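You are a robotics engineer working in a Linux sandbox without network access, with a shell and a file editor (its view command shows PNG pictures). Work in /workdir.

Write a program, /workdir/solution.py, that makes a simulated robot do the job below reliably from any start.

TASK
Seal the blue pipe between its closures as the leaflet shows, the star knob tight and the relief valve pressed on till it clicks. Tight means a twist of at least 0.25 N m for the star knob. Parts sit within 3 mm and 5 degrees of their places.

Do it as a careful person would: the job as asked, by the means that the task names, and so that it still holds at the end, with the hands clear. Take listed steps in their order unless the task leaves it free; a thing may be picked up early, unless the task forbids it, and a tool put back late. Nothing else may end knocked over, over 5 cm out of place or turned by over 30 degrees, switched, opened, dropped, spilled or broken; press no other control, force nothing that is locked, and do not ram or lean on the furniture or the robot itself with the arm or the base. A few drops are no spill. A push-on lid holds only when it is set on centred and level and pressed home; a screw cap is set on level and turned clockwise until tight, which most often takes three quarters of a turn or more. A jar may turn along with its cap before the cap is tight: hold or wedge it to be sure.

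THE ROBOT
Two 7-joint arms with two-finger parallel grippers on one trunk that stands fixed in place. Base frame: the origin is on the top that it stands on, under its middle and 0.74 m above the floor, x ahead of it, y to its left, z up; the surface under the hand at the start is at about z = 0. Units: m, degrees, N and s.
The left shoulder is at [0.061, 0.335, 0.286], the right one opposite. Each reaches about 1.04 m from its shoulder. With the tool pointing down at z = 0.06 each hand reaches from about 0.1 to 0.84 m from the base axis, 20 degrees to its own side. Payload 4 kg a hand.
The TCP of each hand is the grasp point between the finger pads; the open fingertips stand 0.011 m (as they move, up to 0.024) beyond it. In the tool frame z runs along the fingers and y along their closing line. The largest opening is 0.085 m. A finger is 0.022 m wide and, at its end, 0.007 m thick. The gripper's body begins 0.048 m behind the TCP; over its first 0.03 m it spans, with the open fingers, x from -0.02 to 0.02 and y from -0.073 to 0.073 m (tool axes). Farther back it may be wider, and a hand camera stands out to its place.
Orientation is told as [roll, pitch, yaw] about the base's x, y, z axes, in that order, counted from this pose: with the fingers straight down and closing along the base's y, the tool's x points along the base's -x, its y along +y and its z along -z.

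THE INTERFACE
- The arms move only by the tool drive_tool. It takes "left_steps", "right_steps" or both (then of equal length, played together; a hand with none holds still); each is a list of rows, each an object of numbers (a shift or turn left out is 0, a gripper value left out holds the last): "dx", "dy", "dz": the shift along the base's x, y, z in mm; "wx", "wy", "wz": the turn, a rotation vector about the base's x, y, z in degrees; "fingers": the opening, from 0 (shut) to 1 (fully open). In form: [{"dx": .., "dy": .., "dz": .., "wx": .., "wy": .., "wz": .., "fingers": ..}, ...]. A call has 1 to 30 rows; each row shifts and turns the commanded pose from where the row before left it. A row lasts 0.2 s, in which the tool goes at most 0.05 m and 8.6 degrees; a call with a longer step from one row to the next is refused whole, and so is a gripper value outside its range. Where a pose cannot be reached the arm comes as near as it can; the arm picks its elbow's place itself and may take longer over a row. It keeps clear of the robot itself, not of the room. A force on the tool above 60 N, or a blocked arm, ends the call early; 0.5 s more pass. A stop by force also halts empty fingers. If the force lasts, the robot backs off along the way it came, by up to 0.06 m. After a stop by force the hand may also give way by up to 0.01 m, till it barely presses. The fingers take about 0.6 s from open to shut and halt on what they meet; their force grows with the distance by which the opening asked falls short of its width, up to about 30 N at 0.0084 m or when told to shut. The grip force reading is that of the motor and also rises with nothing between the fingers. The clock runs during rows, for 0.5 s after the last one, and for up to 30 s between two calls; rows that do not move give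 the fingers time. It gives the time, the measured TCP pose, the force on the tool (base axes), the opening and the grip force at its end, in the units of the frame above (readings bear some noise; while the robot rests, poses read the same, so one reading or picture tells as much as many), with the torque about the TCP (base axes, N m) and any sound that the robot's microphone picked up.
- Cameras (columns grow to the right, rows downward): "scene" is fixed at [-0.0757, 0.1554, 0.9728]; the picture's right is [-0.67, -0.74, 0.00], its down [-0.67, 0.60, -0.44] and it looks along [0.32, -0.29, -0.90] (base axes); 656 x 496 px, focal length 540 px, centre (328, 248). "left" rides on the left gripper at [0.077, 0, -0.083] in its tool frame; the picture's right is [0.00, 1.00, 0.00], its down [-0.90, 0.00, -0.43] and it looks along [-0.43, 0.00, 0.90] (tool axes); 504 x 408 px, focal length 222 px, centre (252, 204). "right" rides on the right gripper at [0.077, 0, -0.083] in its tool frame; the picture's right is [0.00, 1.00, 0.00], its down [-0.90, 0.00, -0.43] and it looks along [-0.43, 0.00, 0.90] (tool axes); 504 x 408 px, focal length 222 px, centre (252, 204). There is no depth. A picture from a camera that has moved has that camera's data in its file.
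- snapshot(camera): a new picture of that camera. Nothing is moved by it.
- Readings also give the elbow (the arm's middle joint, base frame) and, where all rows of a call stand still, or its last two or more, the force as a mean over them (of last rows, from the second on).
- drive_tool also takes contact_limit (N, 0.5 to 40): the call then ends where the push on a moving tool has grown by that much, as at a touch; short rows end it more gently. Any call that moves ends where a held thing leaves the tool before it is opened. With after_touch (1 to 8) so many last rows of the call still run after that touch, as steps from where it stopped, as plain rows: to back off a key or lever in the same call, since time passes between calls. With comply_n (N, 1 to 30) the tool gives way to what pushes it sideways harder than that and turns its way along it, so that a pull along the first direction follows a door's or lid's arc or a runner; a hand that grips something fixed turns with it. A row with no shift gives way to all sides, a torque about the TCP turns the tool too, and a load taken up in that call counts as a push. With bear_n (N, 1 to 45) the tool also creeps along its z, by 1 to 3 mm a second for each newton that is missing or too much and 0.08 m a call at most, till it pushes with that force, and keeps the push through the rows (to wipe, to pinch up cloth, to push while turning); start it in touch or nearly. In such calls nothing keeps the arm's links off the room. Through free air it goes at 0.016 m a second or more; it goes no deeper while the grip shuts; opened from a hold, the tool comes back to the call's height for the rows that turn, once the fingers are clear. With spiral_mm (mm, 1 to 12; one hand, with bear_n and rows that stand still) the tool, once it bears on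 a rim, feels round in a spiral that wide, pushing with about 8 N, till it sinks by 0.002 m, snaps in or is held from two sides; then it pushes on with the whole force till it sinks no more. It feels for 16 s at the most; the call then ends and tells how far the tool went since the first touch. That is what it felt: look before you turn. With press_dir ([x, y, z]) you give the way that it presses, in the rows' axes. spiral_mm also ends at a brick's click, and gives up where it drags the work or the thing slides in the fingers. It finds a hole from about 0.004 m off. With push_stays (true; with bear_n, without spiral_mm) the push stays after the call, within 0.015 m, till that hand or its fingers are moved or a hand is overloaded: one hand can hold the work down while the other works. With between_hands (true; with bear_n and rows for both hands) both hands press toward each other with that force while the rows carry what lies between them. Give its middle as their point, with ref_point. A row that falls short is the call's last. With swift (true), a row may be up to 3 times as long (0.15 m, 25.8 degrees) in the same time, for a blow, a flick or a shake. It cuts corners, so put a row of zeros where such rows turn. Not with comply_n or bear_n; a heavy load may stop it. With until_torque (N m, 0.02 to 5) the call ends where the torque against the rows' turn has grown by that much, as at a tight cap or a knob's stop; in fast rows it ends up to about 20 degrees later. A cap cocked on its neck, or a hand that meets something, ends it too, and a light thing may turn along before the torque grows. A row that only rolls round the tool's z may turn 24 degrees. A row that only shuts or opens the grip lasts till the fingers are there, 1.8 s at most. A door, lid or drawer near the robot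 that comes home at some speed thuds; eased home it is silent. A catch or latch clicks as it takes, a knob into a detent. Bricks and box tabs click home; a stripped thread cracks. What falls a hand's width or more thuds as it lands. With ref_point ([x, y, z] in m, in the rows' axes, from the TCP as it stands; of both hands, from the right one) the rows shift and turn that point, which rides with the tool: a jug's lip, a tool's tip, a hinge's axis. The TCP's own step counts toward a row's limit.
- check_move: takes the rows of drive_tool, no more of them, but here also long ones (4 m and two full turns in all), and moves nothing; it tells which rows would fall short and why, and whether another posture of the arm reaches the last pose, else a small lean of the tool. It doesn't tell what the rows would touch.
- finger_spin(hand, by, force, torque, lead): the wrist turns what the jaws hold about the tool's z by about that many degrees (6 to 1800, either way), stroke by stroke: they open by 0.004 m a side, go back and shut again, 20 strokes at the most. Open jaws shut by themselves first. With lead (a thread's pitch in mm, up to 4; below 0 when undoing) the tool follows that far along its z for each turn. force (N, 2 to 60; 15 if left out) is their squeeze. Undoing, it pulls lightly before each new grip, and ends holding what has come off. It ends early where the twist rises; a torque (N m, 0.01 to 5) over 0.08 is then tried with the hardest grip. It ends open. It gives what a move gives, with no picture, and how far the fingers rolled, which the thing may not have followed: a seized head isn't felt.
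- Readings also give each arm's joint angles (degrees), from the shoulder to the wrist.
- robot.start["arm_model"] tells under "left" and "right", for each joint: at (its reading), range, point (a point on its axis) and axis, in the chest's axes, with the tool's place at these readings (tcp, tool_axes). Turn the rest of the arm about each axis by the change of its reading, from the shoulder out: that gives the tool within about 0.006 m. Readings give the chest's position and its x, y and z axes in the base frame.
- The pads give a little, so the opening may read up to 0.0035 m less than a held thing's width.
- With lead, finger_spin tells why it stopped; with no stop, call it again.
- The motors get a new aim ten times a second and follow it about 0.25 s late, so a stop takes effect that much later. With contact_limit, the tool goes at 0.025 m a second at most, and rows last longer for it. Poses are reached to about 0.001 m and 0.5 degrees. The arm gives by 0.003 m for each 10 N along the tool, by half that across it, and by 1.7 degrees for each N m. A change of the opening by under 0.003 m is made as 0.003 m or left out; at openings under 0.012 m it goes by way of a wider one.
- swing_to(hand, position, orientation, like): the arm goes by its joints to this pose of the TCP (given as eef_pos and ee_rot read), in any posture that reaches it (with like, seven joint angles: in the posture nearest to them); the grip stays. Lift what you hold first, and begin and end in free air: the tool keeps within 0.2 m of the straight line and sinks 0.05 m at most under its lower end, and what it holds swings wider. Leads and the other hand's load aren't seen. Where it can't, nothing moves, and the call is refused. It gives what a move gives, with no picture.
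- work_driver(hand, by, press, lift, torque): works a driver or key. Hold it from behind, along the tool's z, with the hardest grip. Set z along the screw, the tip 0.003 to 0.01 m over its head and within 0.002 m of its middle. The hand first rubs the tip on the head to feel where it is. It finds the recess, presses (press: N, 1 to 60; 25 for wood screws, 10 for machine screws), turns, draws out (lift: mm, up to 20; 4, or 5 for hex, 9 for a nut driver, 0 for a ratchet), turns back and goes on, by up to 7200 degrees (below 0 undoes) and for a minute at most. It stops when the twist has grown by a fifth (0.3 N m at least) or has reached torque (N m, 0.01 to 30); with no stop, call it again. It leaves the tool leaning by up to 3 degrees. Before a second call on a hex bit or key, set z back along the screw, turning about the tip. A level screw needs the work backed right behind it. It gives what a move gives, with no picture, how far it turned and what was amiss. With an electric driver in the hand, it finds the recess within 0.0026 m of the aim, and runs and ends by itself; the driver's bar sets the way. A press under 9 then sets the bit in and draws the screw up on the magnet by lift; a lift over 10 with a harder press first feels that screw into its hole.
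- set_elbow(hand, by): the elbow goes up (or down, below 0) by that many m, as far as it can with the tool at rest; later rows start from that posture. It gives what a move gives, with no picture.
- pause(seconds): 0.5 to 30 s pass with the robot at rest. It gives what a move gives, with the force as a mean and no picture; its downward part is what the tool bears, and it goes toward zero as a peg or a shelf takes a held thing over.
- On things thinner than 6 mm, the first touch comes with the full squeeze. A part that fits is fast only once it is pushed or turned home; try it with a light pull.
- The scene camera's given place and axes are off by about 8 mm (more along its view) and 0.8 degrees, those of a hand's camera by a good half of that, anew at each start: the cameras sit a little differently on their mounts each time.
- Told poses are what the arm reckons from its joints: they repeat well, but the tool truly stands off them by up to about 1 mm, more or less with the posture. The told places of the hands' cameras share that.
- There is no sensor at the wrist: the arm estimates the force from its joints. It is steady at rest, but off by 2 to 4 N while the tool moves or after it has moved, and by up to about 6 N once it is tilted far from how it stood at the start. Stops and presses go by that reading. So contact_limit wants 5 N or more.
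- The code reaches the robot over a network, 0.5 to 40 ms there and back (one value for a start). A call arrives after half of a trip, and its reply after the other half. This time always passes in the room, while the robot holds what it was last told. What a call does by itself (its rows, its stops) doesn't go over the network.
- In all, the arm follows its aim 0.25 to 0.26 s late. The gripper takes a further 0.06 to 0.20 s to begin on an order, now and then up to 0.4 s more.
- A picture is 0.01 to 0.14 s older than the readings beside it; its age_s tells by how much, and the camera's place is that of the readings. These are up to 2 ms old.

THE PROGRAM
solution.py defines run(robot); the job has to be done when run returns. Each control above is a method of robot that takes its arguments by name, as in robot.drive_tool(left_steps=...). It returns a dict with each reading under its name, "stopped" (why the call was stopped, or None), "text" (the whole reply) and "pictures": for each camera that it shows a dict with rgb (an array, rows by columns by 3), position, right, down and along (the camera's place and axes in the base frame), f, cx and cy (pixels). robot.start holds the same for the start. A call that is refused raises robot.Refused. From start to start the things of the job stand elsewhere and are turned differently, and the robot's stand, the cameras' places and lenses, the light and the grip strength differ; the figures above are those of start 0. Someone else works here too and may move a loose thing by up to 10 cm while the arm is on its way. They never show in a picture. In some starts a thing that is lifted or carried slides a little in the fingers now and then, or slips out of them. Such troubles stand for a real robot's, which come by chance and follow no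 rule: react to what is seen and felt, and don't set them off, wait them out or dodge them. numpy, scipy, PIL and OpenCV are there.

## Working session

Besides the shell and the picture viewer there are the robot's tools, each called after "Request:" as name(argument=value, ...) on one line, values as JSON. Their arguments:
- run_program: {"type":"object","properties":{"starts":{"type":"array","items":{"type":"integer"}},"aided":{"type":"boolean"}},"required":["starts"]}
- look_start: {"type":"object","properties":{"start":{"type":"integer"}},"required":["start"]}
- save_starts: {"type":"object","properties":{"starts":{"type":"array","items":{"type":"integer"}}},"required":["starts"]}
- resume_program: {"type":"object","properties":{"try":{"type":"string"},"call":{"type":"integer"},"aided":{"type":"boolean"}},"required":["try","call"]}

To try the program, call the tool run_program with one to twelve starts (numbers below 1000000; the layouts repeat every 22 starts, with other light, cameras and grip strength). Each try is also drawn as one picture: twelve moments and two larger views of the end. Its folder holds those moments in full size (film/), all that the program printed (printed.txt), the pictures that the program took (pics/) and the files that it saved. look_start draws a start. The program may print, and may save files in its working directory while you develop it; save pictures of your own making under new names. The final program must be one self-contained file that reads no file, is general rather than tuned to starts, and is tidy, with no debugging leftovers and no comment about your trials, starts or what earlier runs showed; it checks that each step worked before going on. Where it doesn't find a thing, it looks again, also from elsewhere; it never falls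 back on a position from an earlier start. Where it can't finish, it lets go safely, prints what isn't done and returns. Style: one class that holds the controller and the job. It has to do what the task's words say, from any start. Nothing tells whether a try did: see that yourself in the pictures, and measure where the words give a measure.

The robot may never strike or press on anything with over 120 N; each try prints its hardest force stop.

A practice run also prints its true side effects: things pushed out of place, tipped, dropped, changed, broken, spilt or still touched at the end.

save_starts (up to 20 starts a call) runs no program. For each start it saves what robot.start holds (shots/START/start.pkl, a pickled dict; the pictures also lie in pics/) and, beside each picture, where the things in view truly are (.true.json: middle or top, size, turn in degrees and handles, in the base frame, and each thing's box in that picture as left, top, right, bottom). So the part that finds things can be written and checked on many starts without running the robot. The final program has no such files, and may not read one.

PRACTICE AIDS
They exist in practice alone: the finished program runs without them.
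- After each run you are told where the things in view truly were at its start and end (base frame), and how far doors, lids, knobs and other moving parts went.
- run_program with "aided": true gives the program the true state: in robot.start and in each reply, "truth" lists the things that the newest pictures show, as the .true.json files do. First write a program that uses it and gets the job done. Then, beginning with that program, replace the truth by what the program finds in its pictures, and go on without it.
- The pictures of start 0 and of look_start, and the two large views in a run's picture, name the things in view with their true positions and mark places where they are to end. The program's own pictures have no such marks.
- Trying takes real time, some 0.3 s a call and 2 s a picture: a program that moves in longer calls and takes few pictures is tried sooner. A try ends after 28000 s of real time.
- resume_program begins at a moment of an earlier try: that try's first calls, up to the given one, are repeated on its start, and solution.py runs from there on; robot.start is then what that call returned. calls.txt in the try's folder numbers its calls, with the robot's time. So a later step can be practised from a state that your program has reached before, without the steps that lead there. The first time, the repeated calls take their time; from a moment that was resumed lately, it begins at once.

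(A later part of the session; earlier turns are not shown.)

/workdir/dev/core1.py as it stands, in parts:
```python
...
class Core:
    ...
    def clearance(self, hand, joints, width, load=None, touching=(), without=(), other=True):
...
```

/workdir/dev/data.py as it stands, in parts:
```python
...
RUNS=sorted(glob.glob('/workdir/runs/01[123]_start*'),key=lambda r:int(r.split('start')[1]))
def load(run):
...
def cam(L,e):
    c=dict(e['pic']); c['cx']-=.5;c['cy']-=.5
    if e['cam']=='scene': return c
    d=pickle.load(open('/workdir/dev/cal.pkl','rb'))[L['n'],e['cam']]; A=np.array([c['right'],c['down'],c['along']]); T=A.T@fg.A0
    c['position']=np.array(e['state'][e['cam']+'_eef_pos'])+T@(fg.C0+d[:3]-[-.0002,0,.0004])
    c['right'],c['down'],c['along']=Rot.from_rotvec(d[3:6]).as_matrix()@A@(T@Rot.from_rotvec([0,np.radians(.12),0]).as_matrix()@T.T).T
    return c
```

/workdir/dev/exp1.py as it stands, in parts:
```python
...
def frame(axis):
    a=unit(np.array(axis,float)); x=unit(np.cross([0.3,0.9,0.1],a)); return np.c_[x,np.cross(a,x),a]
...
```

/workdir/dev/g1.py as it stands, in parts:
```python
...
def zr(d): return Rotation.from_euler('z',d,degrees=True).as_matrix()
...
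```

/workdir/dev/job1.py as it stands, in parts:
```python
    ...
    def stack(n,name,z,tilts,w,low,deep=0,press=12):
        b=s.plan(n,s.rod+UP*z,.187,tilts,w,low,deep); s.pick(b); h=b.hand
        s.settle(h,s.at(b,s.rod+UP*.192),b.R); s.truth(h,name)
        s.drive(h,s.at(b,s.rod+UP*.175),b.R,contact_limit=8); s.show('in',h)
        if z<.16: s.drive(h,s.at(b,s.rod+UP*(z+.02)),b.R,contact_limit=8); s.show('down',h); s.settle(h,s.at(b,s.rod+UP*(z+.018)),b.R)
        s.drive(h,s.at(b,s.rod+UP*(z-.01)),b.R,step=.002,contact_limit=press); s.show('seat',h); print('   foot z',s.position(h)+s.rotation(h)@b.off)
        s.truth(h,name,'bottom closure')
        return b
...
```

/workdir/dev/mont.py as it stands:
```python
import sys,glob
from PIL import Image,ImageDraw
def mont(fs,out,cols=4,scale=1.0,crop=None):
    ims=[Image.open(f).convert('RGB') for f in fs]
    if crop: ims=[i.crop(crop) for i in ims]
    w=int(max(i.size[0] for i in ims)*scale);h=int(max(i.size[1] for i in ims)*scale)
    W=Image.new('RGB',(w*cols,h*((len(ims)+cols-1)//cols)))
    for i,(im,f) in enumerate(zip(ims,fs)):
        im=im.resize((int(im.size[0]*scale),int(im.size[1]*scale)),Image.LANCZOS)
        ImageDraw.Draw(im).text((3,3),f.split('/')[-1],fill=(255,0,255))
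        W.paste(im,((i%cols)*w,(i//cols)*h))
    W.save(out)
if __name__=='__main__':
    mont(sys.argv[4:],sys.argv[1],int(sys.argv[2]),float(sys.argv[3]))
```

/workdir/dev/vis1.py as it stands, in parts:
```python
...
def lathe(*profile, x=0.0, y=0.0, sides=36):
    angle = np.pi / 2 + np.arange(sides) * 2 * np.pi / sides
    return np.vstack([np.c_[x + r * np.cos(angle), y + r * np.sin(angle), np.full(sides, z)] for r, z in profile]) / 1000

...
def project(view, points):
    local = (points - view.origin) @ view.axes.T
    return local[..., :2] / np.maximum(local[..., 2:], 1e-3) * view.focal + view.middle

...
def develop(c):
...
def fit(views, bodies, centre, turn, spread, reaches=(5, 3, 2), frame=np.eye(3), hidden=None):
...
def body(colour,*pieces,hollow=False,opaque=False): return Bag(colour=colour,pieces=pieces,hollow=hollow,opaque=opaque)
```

View /workdir/pics/t.png

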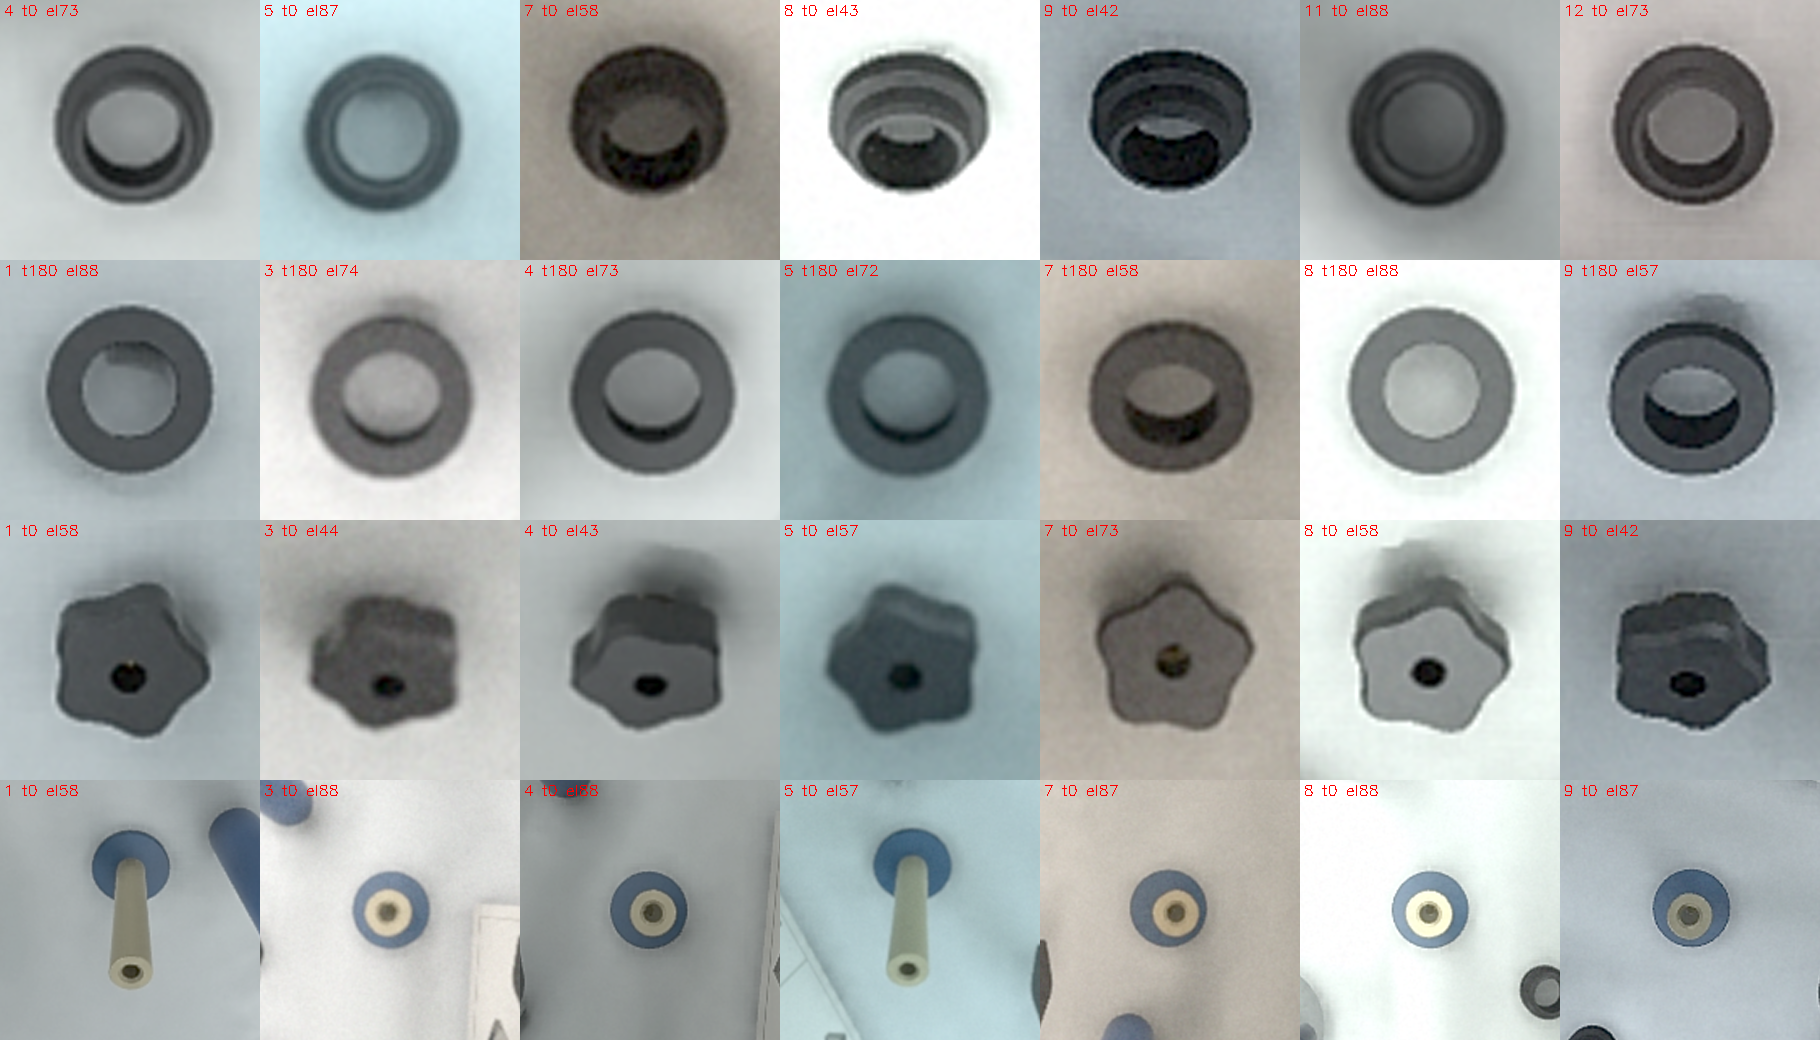

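```bash
cd /workdir/dev; cat > g10.py <<'E'
from g1 import *
def Ry(d): return Rotation.from_euler('y',d,degrees=True).as_matrix()
def shape(n,p):
    if n=='pipe seal': return [body('black',lathe((p['r'],-8),(p['r'],p['f'])),lathe((p['s'],p['f']),(p['s'],p['c']),(p['t'],8))),body('black',lathe((p['b'],-8)),lathe((p['b2'],8)),hollow=True)]
    if n=='top closure': return [body('red',lathe((p['r'],-10),(p['r'],p['c']),(p['t'],10)))]
    if n=='test pipe': return [body('blue',lathe((p['r'],-60),(p['r'],p['h'])))]
    if n=='filler core': return [body('cream',lathe((p['r'],-57),(p['r'],p['c']),(p['t'],57)))]
    if n=='star knob': return [body('black',lathe((p['r'],p['a']),(p['r'],p['b'])),*[lathe((p['l'],p['a']),(p['l'],p['b']),x=(p['R']-p['l'])*np.cos(a),y=(p['R']-p['l'])*np.sin(a),sides=16) for a in np.arange(5)*2*np.pi/5],lathe((p['hub'],-11.5),(p['hub'],0)))]
    if n=='relief valve': return [body('brass',lathe((p['r1'],-20),(p['r1'],p['a'])),lathe((p['r2'],-10),(p['r2'],14)),lathe((p['r3'],p['b']),(p['r3'],20)))]
PS={'pipe seal':dict(r=20,f=-1,s=16,c=6,t=14,b=12,b2=12),'top closure':dict(r=26,c=9,t=25.5),'test pipe':dict(r=20,h=60),'filler core':dict(r=10.5,c=55,t=9.5),'star knob':dict(r=15.5,a=-2,b=11.5,l=8,R=19,hub=8),'relief valve':dict(r1=11,a=-6,r2=9,r3=10.5,b=11)}
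def poses(t):
    if t['name']=='star knob': return [zr(a) for a in(0,18,36,54)]
    if t['tilt']==90: return [zr(t['yaw']+a)@Ry(90) for a in(0,90,180,270)]
    return [np.diag([1.,-1,-1]) if t['tilt']==180 else np.eye(3)]
D={n:[] for n in PS}
for run in RUNS:
    L=load(run)
    if L['n'] in(2,20): continue
    for e in L['log']:
        if e['cam']=='scene': continue
        v=develop(cam(L,e))
        for t in L['truth']:
            n=t['name']
            if n not in PS: continue
            c=np.array(t['centre']); u=project(v,c); d=np.linalg.norm(v.origin-c)
            if not(50<u[0]<450 and 50<u[1]<215) or d>.33: continue
            sp=[.01,.01,1e-6,1e-6,1e-6,.3 if n=='star knob' or t['tilt']==90 else 1e-6]
            rs=[fit([v],shape(n,PS[n]),c,R,sp) for R in poses(t)]; r=max(rs,key=lambda r:r.quality)
            if t['tilt']==90: print(L['n'],[round(x.quality,2) for x in rs],np.degrees(np.arctan2(r.turn[1,2],r.turn[0,2]))-t['yaw'])
            if r.quality>.45: D[n].append((v,r.centre,r.turn,sp))
for n,p in PS.items():
    def q(p):
        rs=[fit([v],shape(n,p),c,R,sp,reaches=(2,)) for v,c,R,sp in D[n][:24]]
        return np.mean([r.quality for r in rs])
    best=q(p); print(n,len(D[n]),round(best,3))
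    for step in(.5,.25):
      for k in p:
        for s in(step,-step):
            while True:
                p2=dict(p); p2[k]+=s; x=q(p2)
                if x>best+3e-4: best,p=x,p2
                else: break
    print(p,round(best,3))
E
time python3 g10.py
```

```text
3 [np.float64(0.72), np.float64(0.01), np.float64(0.5), np.float64(0.01)] 0.4143037878849505
3 [np.float64(0.73), np.float64(0.1), np.float64(0.5), np.float64(0.0)] -0.2550938881759066
3 [np.float64(0.7), np.float64(0.05), np.float64(0.46), np.float64(0.05)] 0.1842532067816407
4 [np.float64(0.49), np.float64(0.0), np.float64(0.31), np.float64(0.0)] -0.2208145007514588
5 [np.float64(0.8), np.float64(0.13), np.float64(0.61), np.float64(0.0)] -0.5985477748167511
5 [np.float64(0.64), np.float64(0.01), np.float64(0.42), np.float64(0.0)] -0.5741314294672577
7 [np.float64(0.79), np.float64(0.14), np.float64(0.61), np.float64(0.12)] -0.7181385283103481
7 [np.float64(0.8), np.float64(0.11), np.float64(0.56), np.float64(0.09)] -0.7826962038675163
11 [np.float64(0.7), np.float64(0.1), np.float64(0.6), np.float64(0.06)] 0.37469423229294563
11 [np.float64(0.7), np.float64(0.0), np.float64(0.51), np.float64(0.01)] -0.056221570906359375
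13 [np.float64(0.68), np.float64(0.0), np.float64(0.49), np.float64(0.0)] 0.3593314651253259
16 [np.float64(0.66), np.float64(0.07), np.float64(0.51), np.float64(0.06)] -0.07592460278887447
28 [np.float64(0.77), np.float64(0.08), np.float64(0.51), np.float64(0.12)] 0.2744793801348919
28 [np.float64(0.71), np.float64(0.09), np.float64(0.52), np.float64(0.11)] 0.32934328284829917
pipe seal 31 0.832
{'r': 19.5, 'f': 0.5, 's': 15.25, 'c': 6, 't': 13.5, 'b': 11.75, 'b2': 12.5} 0.913
top closure 14 0.754
{'r': 26, 'c': 8.75, 't': 25.0} 0.766
test pipe 9 0.59
{'r': 19.5, 'h': 60.5} 0.659
filler core 16 0.816
{'r': 10.5, 'c': 56.0, 't': 9.5} 0.824
star knob 28 0.804
{'r': 16.0, 'a': 1.0, 'b': 11.5, 'l': 8, 'R': 19, 'hub': 7.0} 0.907
relief valve 20 0.726
{'r1': 11, 'a': -6.75, 'r2': 8.5, 'r3': 10.5, 'b': 10.75} 0.751
real	0m8.731s
user	0m8.720s
sys	0m0.208s
```

```bash
cd /workdir; python3 dev/mont.py pics/a.png 4 0.9 $(for i in 023_right 032_right 055_right 065_right 088_right 096_right 118_right 126_right 149_left 157_left; do echo runs/007_start6/pics/$i.png; done) runs/008_start6/pics/176_left.png runs/008_start6/pics/178_left.png
```

```text
(no output)
```

View /workdir/pics/a.png

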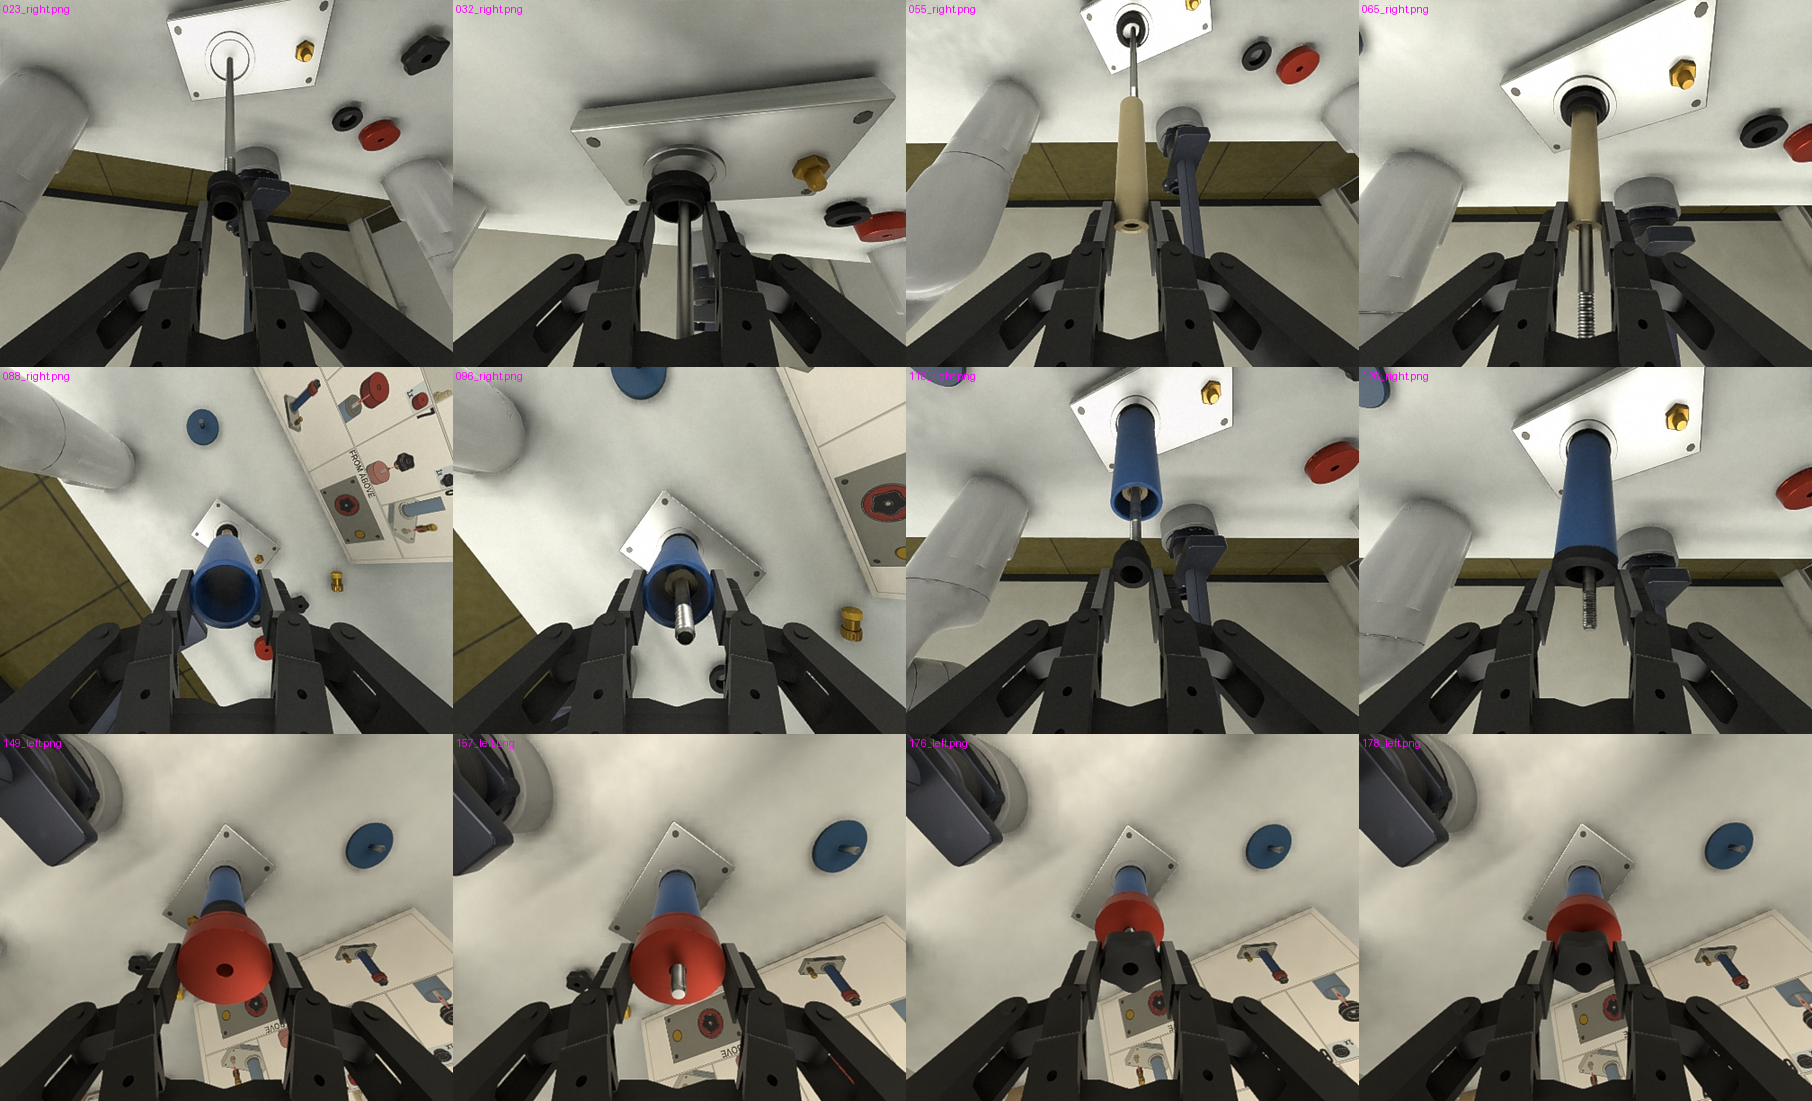

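```bash
mkdir -p /workdir/src && cd /workdir/src && cat > a_head.py <<'E'
"""Assembles the pipe pressure test rig in the order of its leaflet.

Parts are found by colour and measured by fitting their outlines to single pictures. The arms travel above
everything on the bench and come down only along straight lines that were checked for clearance.
Lengths are in metres, except in the tables of shapes, which are in millimetres.
"""
from types import SimpleNamespace as Bag

import cv2
import numpy as np
from scipy.spatial.transform import Rotation


class Setback(Exception):
    """A step did not work out and has to be begun again."""


# Geometry

UP = np.array([0.0, 0.0, 1.0])
FLAT = np.array([1.0, 1.0, 0.0])


def unit(vectors):
    return vectors / np.maximum(np.linalg.norm(vectors, axis=-1, keepdims=True), 1e-12)


def turned(yaw, pitch=0.0, roll=0.0):
    return Rotation.from_euler("xyz", np.stack(np.broadcast_arrays(roll, pitch, yaw), -1), degrees=True).as_matrix()


def heading(vector):
    return np.degrees(np.arctan2(vector[1], vector[0]))


def angle_between(one, other):
    return np.degrees(np.arccos(np.clip(one @ other, -1, 1)))


def from_segment(points, start, end):
    span = np.subtract(end, start) + 1e-9
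    share = np.clip(((points - start) * span).sum(-1) / (span * span).sum(-1), 0, 1)
    return np.linalg.norm(points - start - share[..., None] * span, axis=-1)


def lathe(*profile, x=0.0, y=0.0, sides=36):
    """Corners of a convex turned shape, from (radius, height) pairs."""
    angles = np.pi / 2 + np.arange(sides) * 2 * np.pi / sides
    return np.vstack([np.c_[x + r * np.cos(angles), y + r * np.sin(angles), np.full(sides, z)]
                      for r, z in profile]) / 1000


def block(xs, ys, zs):
    return np.stack(np.meshgrid(xs, ys, zs), -1).reshape(-1, 3) / 1000


def body(colour, *pieces, kind="solid"):
    """Convex pieces whose joint outline shows in pictures; other kinds are a "bore" and single "edges"."""
    return Bag(colour=colour, pieces=pieces, kind=kind)


def drum(centre, axis, radius, length):
    """The signed distance from a cylinder, as a function of points."""
    def distance(points):
        along = (points - centre) @ axis
        across = np.sqrt(np.maximum(((points - centre) ** 2).sum(-1) - along ** 2, 0)) - radius
        along = np.abs(along) - length / 2
        return np.hypot(np.maximum(along, 0), np.maximum(across, 0)) + np.minimum(np.maximum(along, across), 0)
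    return distance


def wedge(pose, faces):
    """The signed distance from a convex solid with faces (nx, ny, nz, offset), as a function of points."""
    faces = np.array(faces, float)
    return lambda points: ((points - pose.centre) @ (pose.turn @ faces[:, :3].T) - faces[:, 3]).max(-1)


# The robot

HANDS = ("left", "right")
FINGERS_DOWN = np.diag([-1.0, 1.0, -1.0])
FULL_OPENING = 0.085
PAD_HALF_WIDTH = 0.011
LEVERS = np.array([0.5, 0.55, 0.4, 0.45, 0.25, 0.3, 0.08])
TRUNK = [((0, 0, 0), (0, 0, 0.02), 0.06), ((-0.09, 0, 0.09), (0.055, 0, 0.09), 0.036),
         ((0, 0, 0.1), (-0.165, 0, 0.71), 0.03), ((-0.13, -0.07, 0.82), (-0.13, 0.07, 0.82), 0.09)]
OPEN_FINGER = np.reshape([
    (-11, 42.6, -23.84, -11, 42.6, 5.14), (-5.79, 42.6, 11.06, 5.4, 42.6, 11.06),
    (10.08, 42.56, 8.5, 9.57, 48.82, 9.38), (6.75, 55.92, -4.63, 6.75, 56, -21.13),
    (10.51, 25.1, -53.39, 10.12, 33.68, -43.35), (10.16, 8.45, -48.22, 10.05, 14.87, -48.16),
    (10.17, 1.34, -49.97, 10.15, 6.84, -48.48), (10.34, 15.25, -48.86, 10.25, 15.28, -50.3),
    (7.93, 16.93, -49.83, 7.63, 20.6, -51.51), (7.14, 60.95, -31.13, 7.14, 66.32, -33.1),
    (8.31, 20.55, -52.04, 8.04, 22.91, -54.06)], (-1, 2, 3)) / 1000
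OPEN_JAWS = body("dark", *OPEN_FINGER, *OPEN_FINGER[:, ::-1] * (1, -1, 1), kind="edges")


def pointing(yaw, tilt, roll=0.0):
    return turned(yaw, tilt, roll) @ FINGERS_DOWN


def fingertip(width):
    """How far the fingers reach beyond the TCP at this opening."""
    return 0.011 + 0.92 * (np.sqrt(0.0572 ** 2 - (width / 2 - 0.0047) ** 2) - 0.0429)


def hand_balls(width):
    """Balls (x, y, z, radius) that fill the hand in the tool frame: those of the pads, and all others."""
    tip, half = fingertip(width), width / 2
    pad = [(x, half + 0.0035, tip - back, 0.0045) for x in (-0.007, 0.007) for back in (0.004, 0.016, 0.03)]
    pad += [(0, half + 0.007, tip - 0.024, 0.008)]
    side = [(0, half + 0.012, tip - 0.046, 0.016), (0, half + 0.016, tip - 0.064, 0.018), (0, 0.046, -0.075, 0.02),
            (0, 0.014, -0.068, 0.02), (0.05, 0.024, -0.172, 0.026)]
    middle = [(0.082, 0, -0.096, 0.02), (0.055, 0, -0.112, 0.012), (0.022, 0, -0.105, 0.017),
              (-0.022, 0, -0.105, 0.017), (0, 0, -0.122, 0.042), (0, 0, -0.16, 0.043), (0, 0, -0.2, 0.043),
              (0, 0, -0.24, 0.043), (0, 0, -0.275, 0.048), (0, 0, -0.31, 0.054)]
    mirror = (1, -1, 1, 1)
    return np.vstack([pad, np.multiply(pad, mirror)]), np.vstack([side, np.multiply(side, mirror), middle])


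def hand_pieces(width):
    """Convex pieces of the hand, in the tool frame, that stand in its own camera's picture."""
    tip, half = 1000 * fingertip(width), 500 * width
    pad = block((-11, 11), (half, half + 13), (tip - 38, tip))
    link = np.vstack([block((-14, 14), (half, half + 26), tip - 40), block((-19, 19), (12, 66), -66)])
    return [pad, link, pad * (1, -1, 1), link * (1, -1, 1), block((-20, 20), (-45, 45), (-70, -50))]


# The things of the job

def part(name, colour, radius, length, *pieces, bore=(), pitches=(0, 90), spins=(0,), count=1, alike=False):
    """A round part about its z axis; it rests at one of the pitches, and alike ends may be swapped."""
    bodies = [body(colour, *pieces)] + [body(colour, *bore, kind="bore")] * bool(bore)
    return Bag(name=name, colour=colour, radius=radius / 1000, length=length / 1000, bodies=bodies,
               corners=np.vstack(pieces), pitches=pitches, spins=spins, count=count, alike=alike)


SEAL = part("seal", "black", 20, 16, lathe((20, -8), (20, 0)), lathe((15.7, 0), (15.7, 6), (14, 8)),
            bore=(lathe((11.7, -8)), lathe((12, 8))), pitches=(0, 180, 90), count=2)
CORE = part("filler core", "cream", 10.5, 114, lathe((10.5, -57), (10.5, 56), (9.5, 57)), alike=True)
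PIPE = part("pipe", "blue", 20, 120, lathe((20, -60), (20, 60)), alike=True)
CLOSURE = part("top closure", "red", 26, 20, lathe((26, -10), (26, 9), (25, 10)))
KNOB = part("star knob", "black", 19, 23, lathe((16.2, 0.5), (16.2, 11.5)), lathe((7, -11.5), (7, 0.5)),
            *(lathe((8, 0.5), (8, 11.5), x=11.2, sides=16) @ turned(72 * lobe) for lobe in range(5)),
            pitches=(0, 180, 90), spins=(0, 24, 48))
VALVE = part("relief valve", "brass", 11, 40, lathe((11, -20), (11, -6.5)), lathe((8.7, -10), (8.7, 14)),
             lathe((10.7, 10.5), (10.7, 20)), pitches=(0, 90, 180))
PEG = part("peg", "blue", 30, 8, lathe((30, -4), (30, 4)), pitches=(0,))
PARTS = (SEAL, PEG, CORE, PIPE, CLOSURE, KNOB, VALVE)

ROD = Bag(x=-0.022, radius=0.004, top=0.187)
NIPPLE = Bag(x=0.058, radius=0.01, top=0.04)
PLATE_TOP = 0.02
PLATE_FACES = [(1, 0, 0, 0.08), (-1, 0, 0, 0.08), (0, 1, 0, 0.045), (0, -1, 0, 0.045), (0, 0, 1, PLATE_TOP)]
PLATE_HOLES = [(x, y) for x in (-70, 70) for y in (-35, 35)]
PLATE_BODIES = [body("black", *(lathe((4, 20), x=x, y=y, sides=16) for x, y in PLATE_HOLES)),
                body(None, block((-79.5, 79.5), (-44.5, 44.5), 19))]
NIPPLE_BODY = body("brass", lathe((10, 20), (10, 26), x=58, sides=6), lathe((5, 26), (5, 38), (3.5, 40), x=58))
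PLATE_MARKS = [("brass", lathe((0, 28), x=58, sides=1)[0], lathe((22, 28), x=58, sides=8))] + [
    ("black", lathe((0, 20), x=x, y=y, sides=1)[0], lathe((7.5, 20), x=x, y=y, sides=8)) for x, y in PLATE_HOLES]

LEAFLET_LEAN = turned(0, 0, 60)
LEAFLET_FACES = [(1, 0, 0, 0.21), (-1, 0, 0, 0.21), (0, 1, 0, 0.193), (*LEAFLET_LEAN[:, 2], 0), (0, 0, 1, 0.265)]
LEAFLET_SHEET = block(np.linspace(-210, 210, 8), np.linspace(0, 305, 6), 0) @ LEAFLET_LEAN.T
LEAFLET_MARKS = [(colour, LEAFLET_LEAN @ (x, y, 0) / 1000, lathe((ring, 0), x=x, y=y, sides=8) @ LEAFLET_LEAN.T)
                 for colour, x, y, ring in [
                     ("red", -51, 138, 26), ("red", 50, 105, 26), ("red", -11, 172, 16), ("red", -109, 70, 18),
                     ("blue", -109, 42, 22), ("blue", 148, 232, 22), ("blue", 120, 140, 28), ("blue", -154, 104, 24),
                     ("brass", 147, 42, 18), ("brass", 155, 140, 18), ("black", -154, 140, 22),
                     ("black", 50, 141, 20), ("black", -51, 226, 24), ("black", -113, 172, 16),
                     ("black", 92, 172, 16), ("black", -11, 262, 16), ("black", -155, 199, 24),
                     ("black", 85, 42, 28)]]


# Pictures

TINTS = {"red": (1.0, 0.26), "blue": (-0.3, -0.32), "cream": (0.09, 0.23), "brass": (0.23, 0.7)}
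BLOB_LEVELS = {"black": (0.85, 1.3, 1.8), "red": (0.4,), "blue": (0.55,), "cream": (0.55,), "brass": (0.55,)}
BALL = unit(block((-1, 0, 1), (-1, 0, 1), (-1, 0, 1))) * 1.05


def balanced(rgb):
    """The picture scaled so that the bench top is about (1, 1, 1)."""
    rgb = rgb.astype(np.float32) + 4
    some = rgb[::4, ::4].reshape(-1, 3)
    some = some[some.mean(1) >= np.median(some.mean(1))]
    tints, cast = np.log(some / some.mean(1, keepdims=True)), np.zeros(3)
    for spread in (0.2, 0.1, 0.05, 0.05):
        weights = np.exp(-((tints - cast) ** 2).sum(1) / spread ** 2) + 1e-12
        cast = weights @ tints / weights.sum()
    white = np.exp(cast) * np.average(some.mean(1), weights=weights)
    return cv2.GaussianBlur(rgb / white.astype(np.float32), (0, 0), 0.6)


def likeness(rgb, colour):
    logs = np.log(rgb)
    tint = logs[..., :2] - logs[..., 1:]
    if colour in ("dark", "black"):
        return -logs.mean(-1) / 0.6 - 2 * np.linalg.norm(tint, axis=-1) * (colour == "black")
    typical = np.array(TINTS[colour], np.float32)
    typical /= typical @ typical
    share, aside = tint @ typical, np.abs(tint @ typical[::-1].copy().__mul__(np.float32([1, -1])))
    return np.clip(np.minimum(share - aside, 3 - share), 0, 1)


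def project(view, points):
    local = (points - view.origin) @ view.axes.T
    return (local[..., :2] / np.maximum(local[..., 2:], 1e-3) * view.focal + view.middle).clip(-9000, 9000)


def at_height(view, pixel, height):
    ray = np.append((pixel - view.middle) / view.focal, 1) @ view.axes
    return view.origin + ray * (height - view.origin[2]) / min(ray[2], -0.02)


def sample(image, pixels, mode=cv2.INTER_LINEAR):
    flat = pixels.reshape(len(pixels), -1, 2).astype(np.float32)
    values = cv2.remap(image, flat, None, mode, borderMode=cv2.BORDER_REPLICATE)
    return values.reshape(pixels.shape[:-1] + image.shape[2:])


def cover(view, pieces, farthest=np.inf):
    """Notes that these convex pieces hide whatever lies beyond them."""
    for corners in pieces:
        distance = min(np.linalg.norm(corners - view.origin, axis=1).max(), farthest)
        corners = corners[(corners - view.origin) @ view.axes[2] > 0.008]
        if len(corners) > 2:
            polygon = cv2.convexHull(np.rint(project(view, corners)).astype(np.int32))
            (left, top), (right, bottom) = polygon.min((0, 1)).clip(0), (polygon.max((0, 1)) + 1).clip(0)
            window = view.cover[top:bottom, left:right]
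            if window.size:
                shade = cv2.fillConvexPoly(window.copy(), polygon - np.int32([left, top]), float(distance))
                np.minimum(window, shade, out=window)


def visible(view, points):
    pixels = project(view, points)
    inside = np.all((pixels > 2) & (pixels < np.array(view.cover.shape[::-1]) - 3), -1)
    return inside & (np.linalg.norm(points - view.origin, axis=-1) <= sample(view.cover, pixels, cv2.INTER_NEAREST))


def blobs(view, colour, free):
    """Convex outlines of the patches of one colour."""
    for level in BLOB_LEVELS[colour]:
        mask = ((view.like[colour] > level) & free).astype(np.uint8)
        for line in cv2.findContours(mask, cv2.RETR_LIST, cv2.CHAIN_APPROX_SIMPLE)[0]:
            if cv2.contourArea(line, True) < -8:
                yield cv2.convexHull(np.vstack([line + shift for shift in 0.45 * BALL[:, :2]]).astype(np.float32))


def centroid(polygon):
    moments = cv2.moments(polygon)
    return np.array([moments["m10"], moments["m01"]]) / max(moments["m00"], 1e-9)


def outline(view, shape, centre, turn):
    """Points on the outline of a body in space, and the outward direction at each in the picture."""
    rings = []
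    for piece in shape.pieces:
        corners = centre + piece @ turn.T
        if shape.kind != "edges":
            order = cv2.convexHull(project(view, corners).astype(np.float32), returnPoints=False)[:, 0]
            corners = corners[np.append(order, order[0])]
        pixels = project(view, corners)
        sides = np.diff(pixels, axis=0)
        normals = unit(sides[:, ::-1] * (1, -1))
        ends = np.append(0, np.cumsum(np.linalg.norm(sides, axis=1)))
        count = int(np.clip(ends[-1] / 2.5, 8, 120))
        stops = (np.arange(count) + 0.5) / count * ends[-1]
        rings.append(Bag(points=np.stack([np.interp(stops, ends, values) for values in corners.T], 1),
                         outward=normals[np.searchsorted(ends, stops).clip(1, len(normals)) - 1],
                         normals=normals, offsets=(pixels[:-1] * normals).sum(1)))
    points, outward = np.vstack([ring.points for ring in rings]), np.vstack([ring.outward for ring in rings])
    owner = np.repeat(np.arange(len(rings)), [len(ring.points) for ring in rings])
    keep, pixels = np.ones(len(points), bool), project(view, points)
    for number, ring in enumerate(rings if shape.kind != "edges" else ()):
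        inside = (pixels @ ring.normals.T - ring.offsets).max(1) < 0
        keep &= (owner == number) | (inside == (shape.kind == "bore"))
    return points[keep], outward[keep] * (-1 if shape.kind == "bore" else 1)


def edges(view, colour, pixels, normals, reach):
    """How far along each normal the colour ends, and how clearly it does."""
    steps = np.arange(-reach - 2, reach + 2.1, 0.5)
    rays = pixels[:, None] + normals[:, None] * steps[:, None]
    sideways = 0.7 * normals[:, None, ::-1] * (1, -1)
    rgb = (sample(view.rgb, rays + sideways) + sample(view.rgb, rays - sideways)) / 2
    slope = np.linalg.norm(rgb[:, 2:] - rgb[:, :-2], axis=2)
    if colour is None:
        drop = np.clip(slope[:, 3:-3] / rgb[:, 4:-4].mean(2) / 0.12, 0, 1)
    else:
        like = likeness(rgb, colour)
        drop = np.clip(like[:, :-8] - like[:, 8:], 0, 1)
    rows = np.arange(len(pixels))[:, None]
    best = (slope[:, 3:-3] * drop * np.exp(-(steps[4:-4] / reach) ** 2 / 2)).argmax(1)[:, None]
    near = best + np.arange(7)
    peak = np.maximum(slope[rows, near] - 0.6 * slope[rows, near].max(1, keepdims=True), 0) + 1e-9
    return (peak * steps[near + 1]).sum(1) / peak.sum(1), np.clip(2 * drop[rows, best][:, 0] - 0.4, 0, 1)


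def fit(view, bodies, centre, turn, spread, frame=np.eye(3), reaches=(5, 3, 2)):
    """Moves the bodies until their outline lies on the picture's edges.

    The spread tells how far they may be expected to shift along (m) and turn about (rad) the frame's axes.
    A seventh unknown takes up the blur that makes dark things look thinner.
    """
    prior = np.eye(7) / 0.15
    prior[:6, :6] = np.kron(np.eye(2), frame.T) / np.maximum(spread, 1e-6)[:, None]
    prior, moved = prior.T @ prior, np.zeros(7)
    for reach in reaches:
        rows, total = [], 0
        for shape in bodies:
            points, normals = outline(view, shape, centre, turn)
            total += len(points)
            shown = visible(view, points) if len(points) else np.zeros(0, bool)
            if shown.any():
                points, normals = points[shown], normals[shown]
                pixels, depth = project(view, points), (points - view.origin) @ view.axes[2:].T
                rate = np.c_[normals * view.focal, -((pixels - view.middle) * normals).sum(1)] @ view.axes / depth
                gaps, trust = edges(view, shape.colour, pixels, normals, reach)
                rows.append(np.c_[rate, np.cross(points - centre, rate), np.ones(len(rate)), gaps - moved[6], trust])
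        if not rows:
            return Bag(centre=centre, turn=turn, quality=0.0, shown=0.0)
        rows, step = np.vstack(rows), np.zeros(7)
        rates, gaps, trust = rows[:, :7], rows[:, 7], rows[:, 8]
        for scale in reach * np.array([1, 0.5, 0.3, 0.3]):
            weighted = rates.T * trust / (1 + ((gaps - rates @ step) / scale) ** 2)
            step = np.linalg.solve(weighted @ rates + prior, weighted @ gaps - prior @ moved)
        moved += step
        centre, turn = centre + step[:3], Rotation.from_rotvec(step[3:6]).as_matrix() @ turn
    agreement = trust * np.exp(-((gaps - rates @ step) / 0.9) ** 2)
    return Bag(centre=centre, turn=turn, quality=agreement.sum() / (len(gaps) + 2), shown=len(gaps) / total)


def spotted(view, marks, centres, yaws):
    """For each pose on the bench, how many of the marks stand out from the ring around them."""
    turns, score = turned(yaws), np.zeros(len(yaws))
    for colour, middle, ring in marks:
        points = centres[:, None] + np.vstack([middle, ring]) @ turns.transpose(0, 2, 1)
        like = sample(view.like[colour], project(view, points))
        contrast = like[:, 0] - np.sort(like[:, 1:], 1)[:, -3]
        score += np.where(visible(view, points[:, 0]), np.clip(2 * contrast, 0, 1.2) - 0.2, 0)
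    return score


def match(view, marks, random):
    """The best pose on the bench for a pattern of marks, taking each coloured patch for one of them."""
    best, yaws = Bag(score=0.0), np.arange(0.0, 360.0, 2.0)
    for colour in {mark[0] for mark in marks} & {"red", "brass"}:
        for blob in blobs(view, colour, view.cover > 0):
            for middle in (mark[1] for mark in marks if mark[0] == colour):
                spot = at_height(view, centroid(blob), middle[2])
                if np.linalg.norm(spot) < 1.2:
                    centres = spot - turned(yaws) @ middle
                    scores = spotted(view, marks, centres, yaws)
                    if scores.max() > best.score:
                        best = Bag(score=scores.max(), centre=centres[scores.argmax()], yaw=yaws[scores.argmax()])
    if best.score > 0:
        size = np.mean([np.linalg.norm(ring - middle, axis=1).mean() for _, middle, ring in marks])
        centres = best.centre + 0.25 * size * random.normal(size=(600, 3)) * FLAT
        yaws = best.yaw + 100 * size * random.normal(size=600)
        scores = spotted(view, marks, centres, yaws)
        top = np.argsort(-scores)[:12]
        best = Bag(score=scores.max(), centre=centres[top].mean(0), turn=turned(yaws[top].mean()))
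    return best


def resting(view, kind, blob, turn):
    """The part put on the bench so that it covers the patch, and how well it does."""
    corners = kind.corners @ turn.T
    height, aim = -corners[:, 2].min(), centroid(blob)
    if kind is CORE and abs(turn[2, 2]) > 0.9:
        height += PEG.length * view.has_peg
    pixel = aim
    for _ in range(2):
        centre = at_height(view, pixel, height)
        polygon = cv2.convexHull(project(view, centre + corners).astype(np.float32))
        pixel = pixel + aim - centroid(polygon)
    shared = cv2.intersectConvexConvex(blob, polygon)[0]
    overlap = shared / (cv2.contourArea(blob) + cv2.contourArea(polygon) - shared)
    return Bag(centre=centre, turn=turn, overlap=overlap)
E
```

```text
(no output)
```

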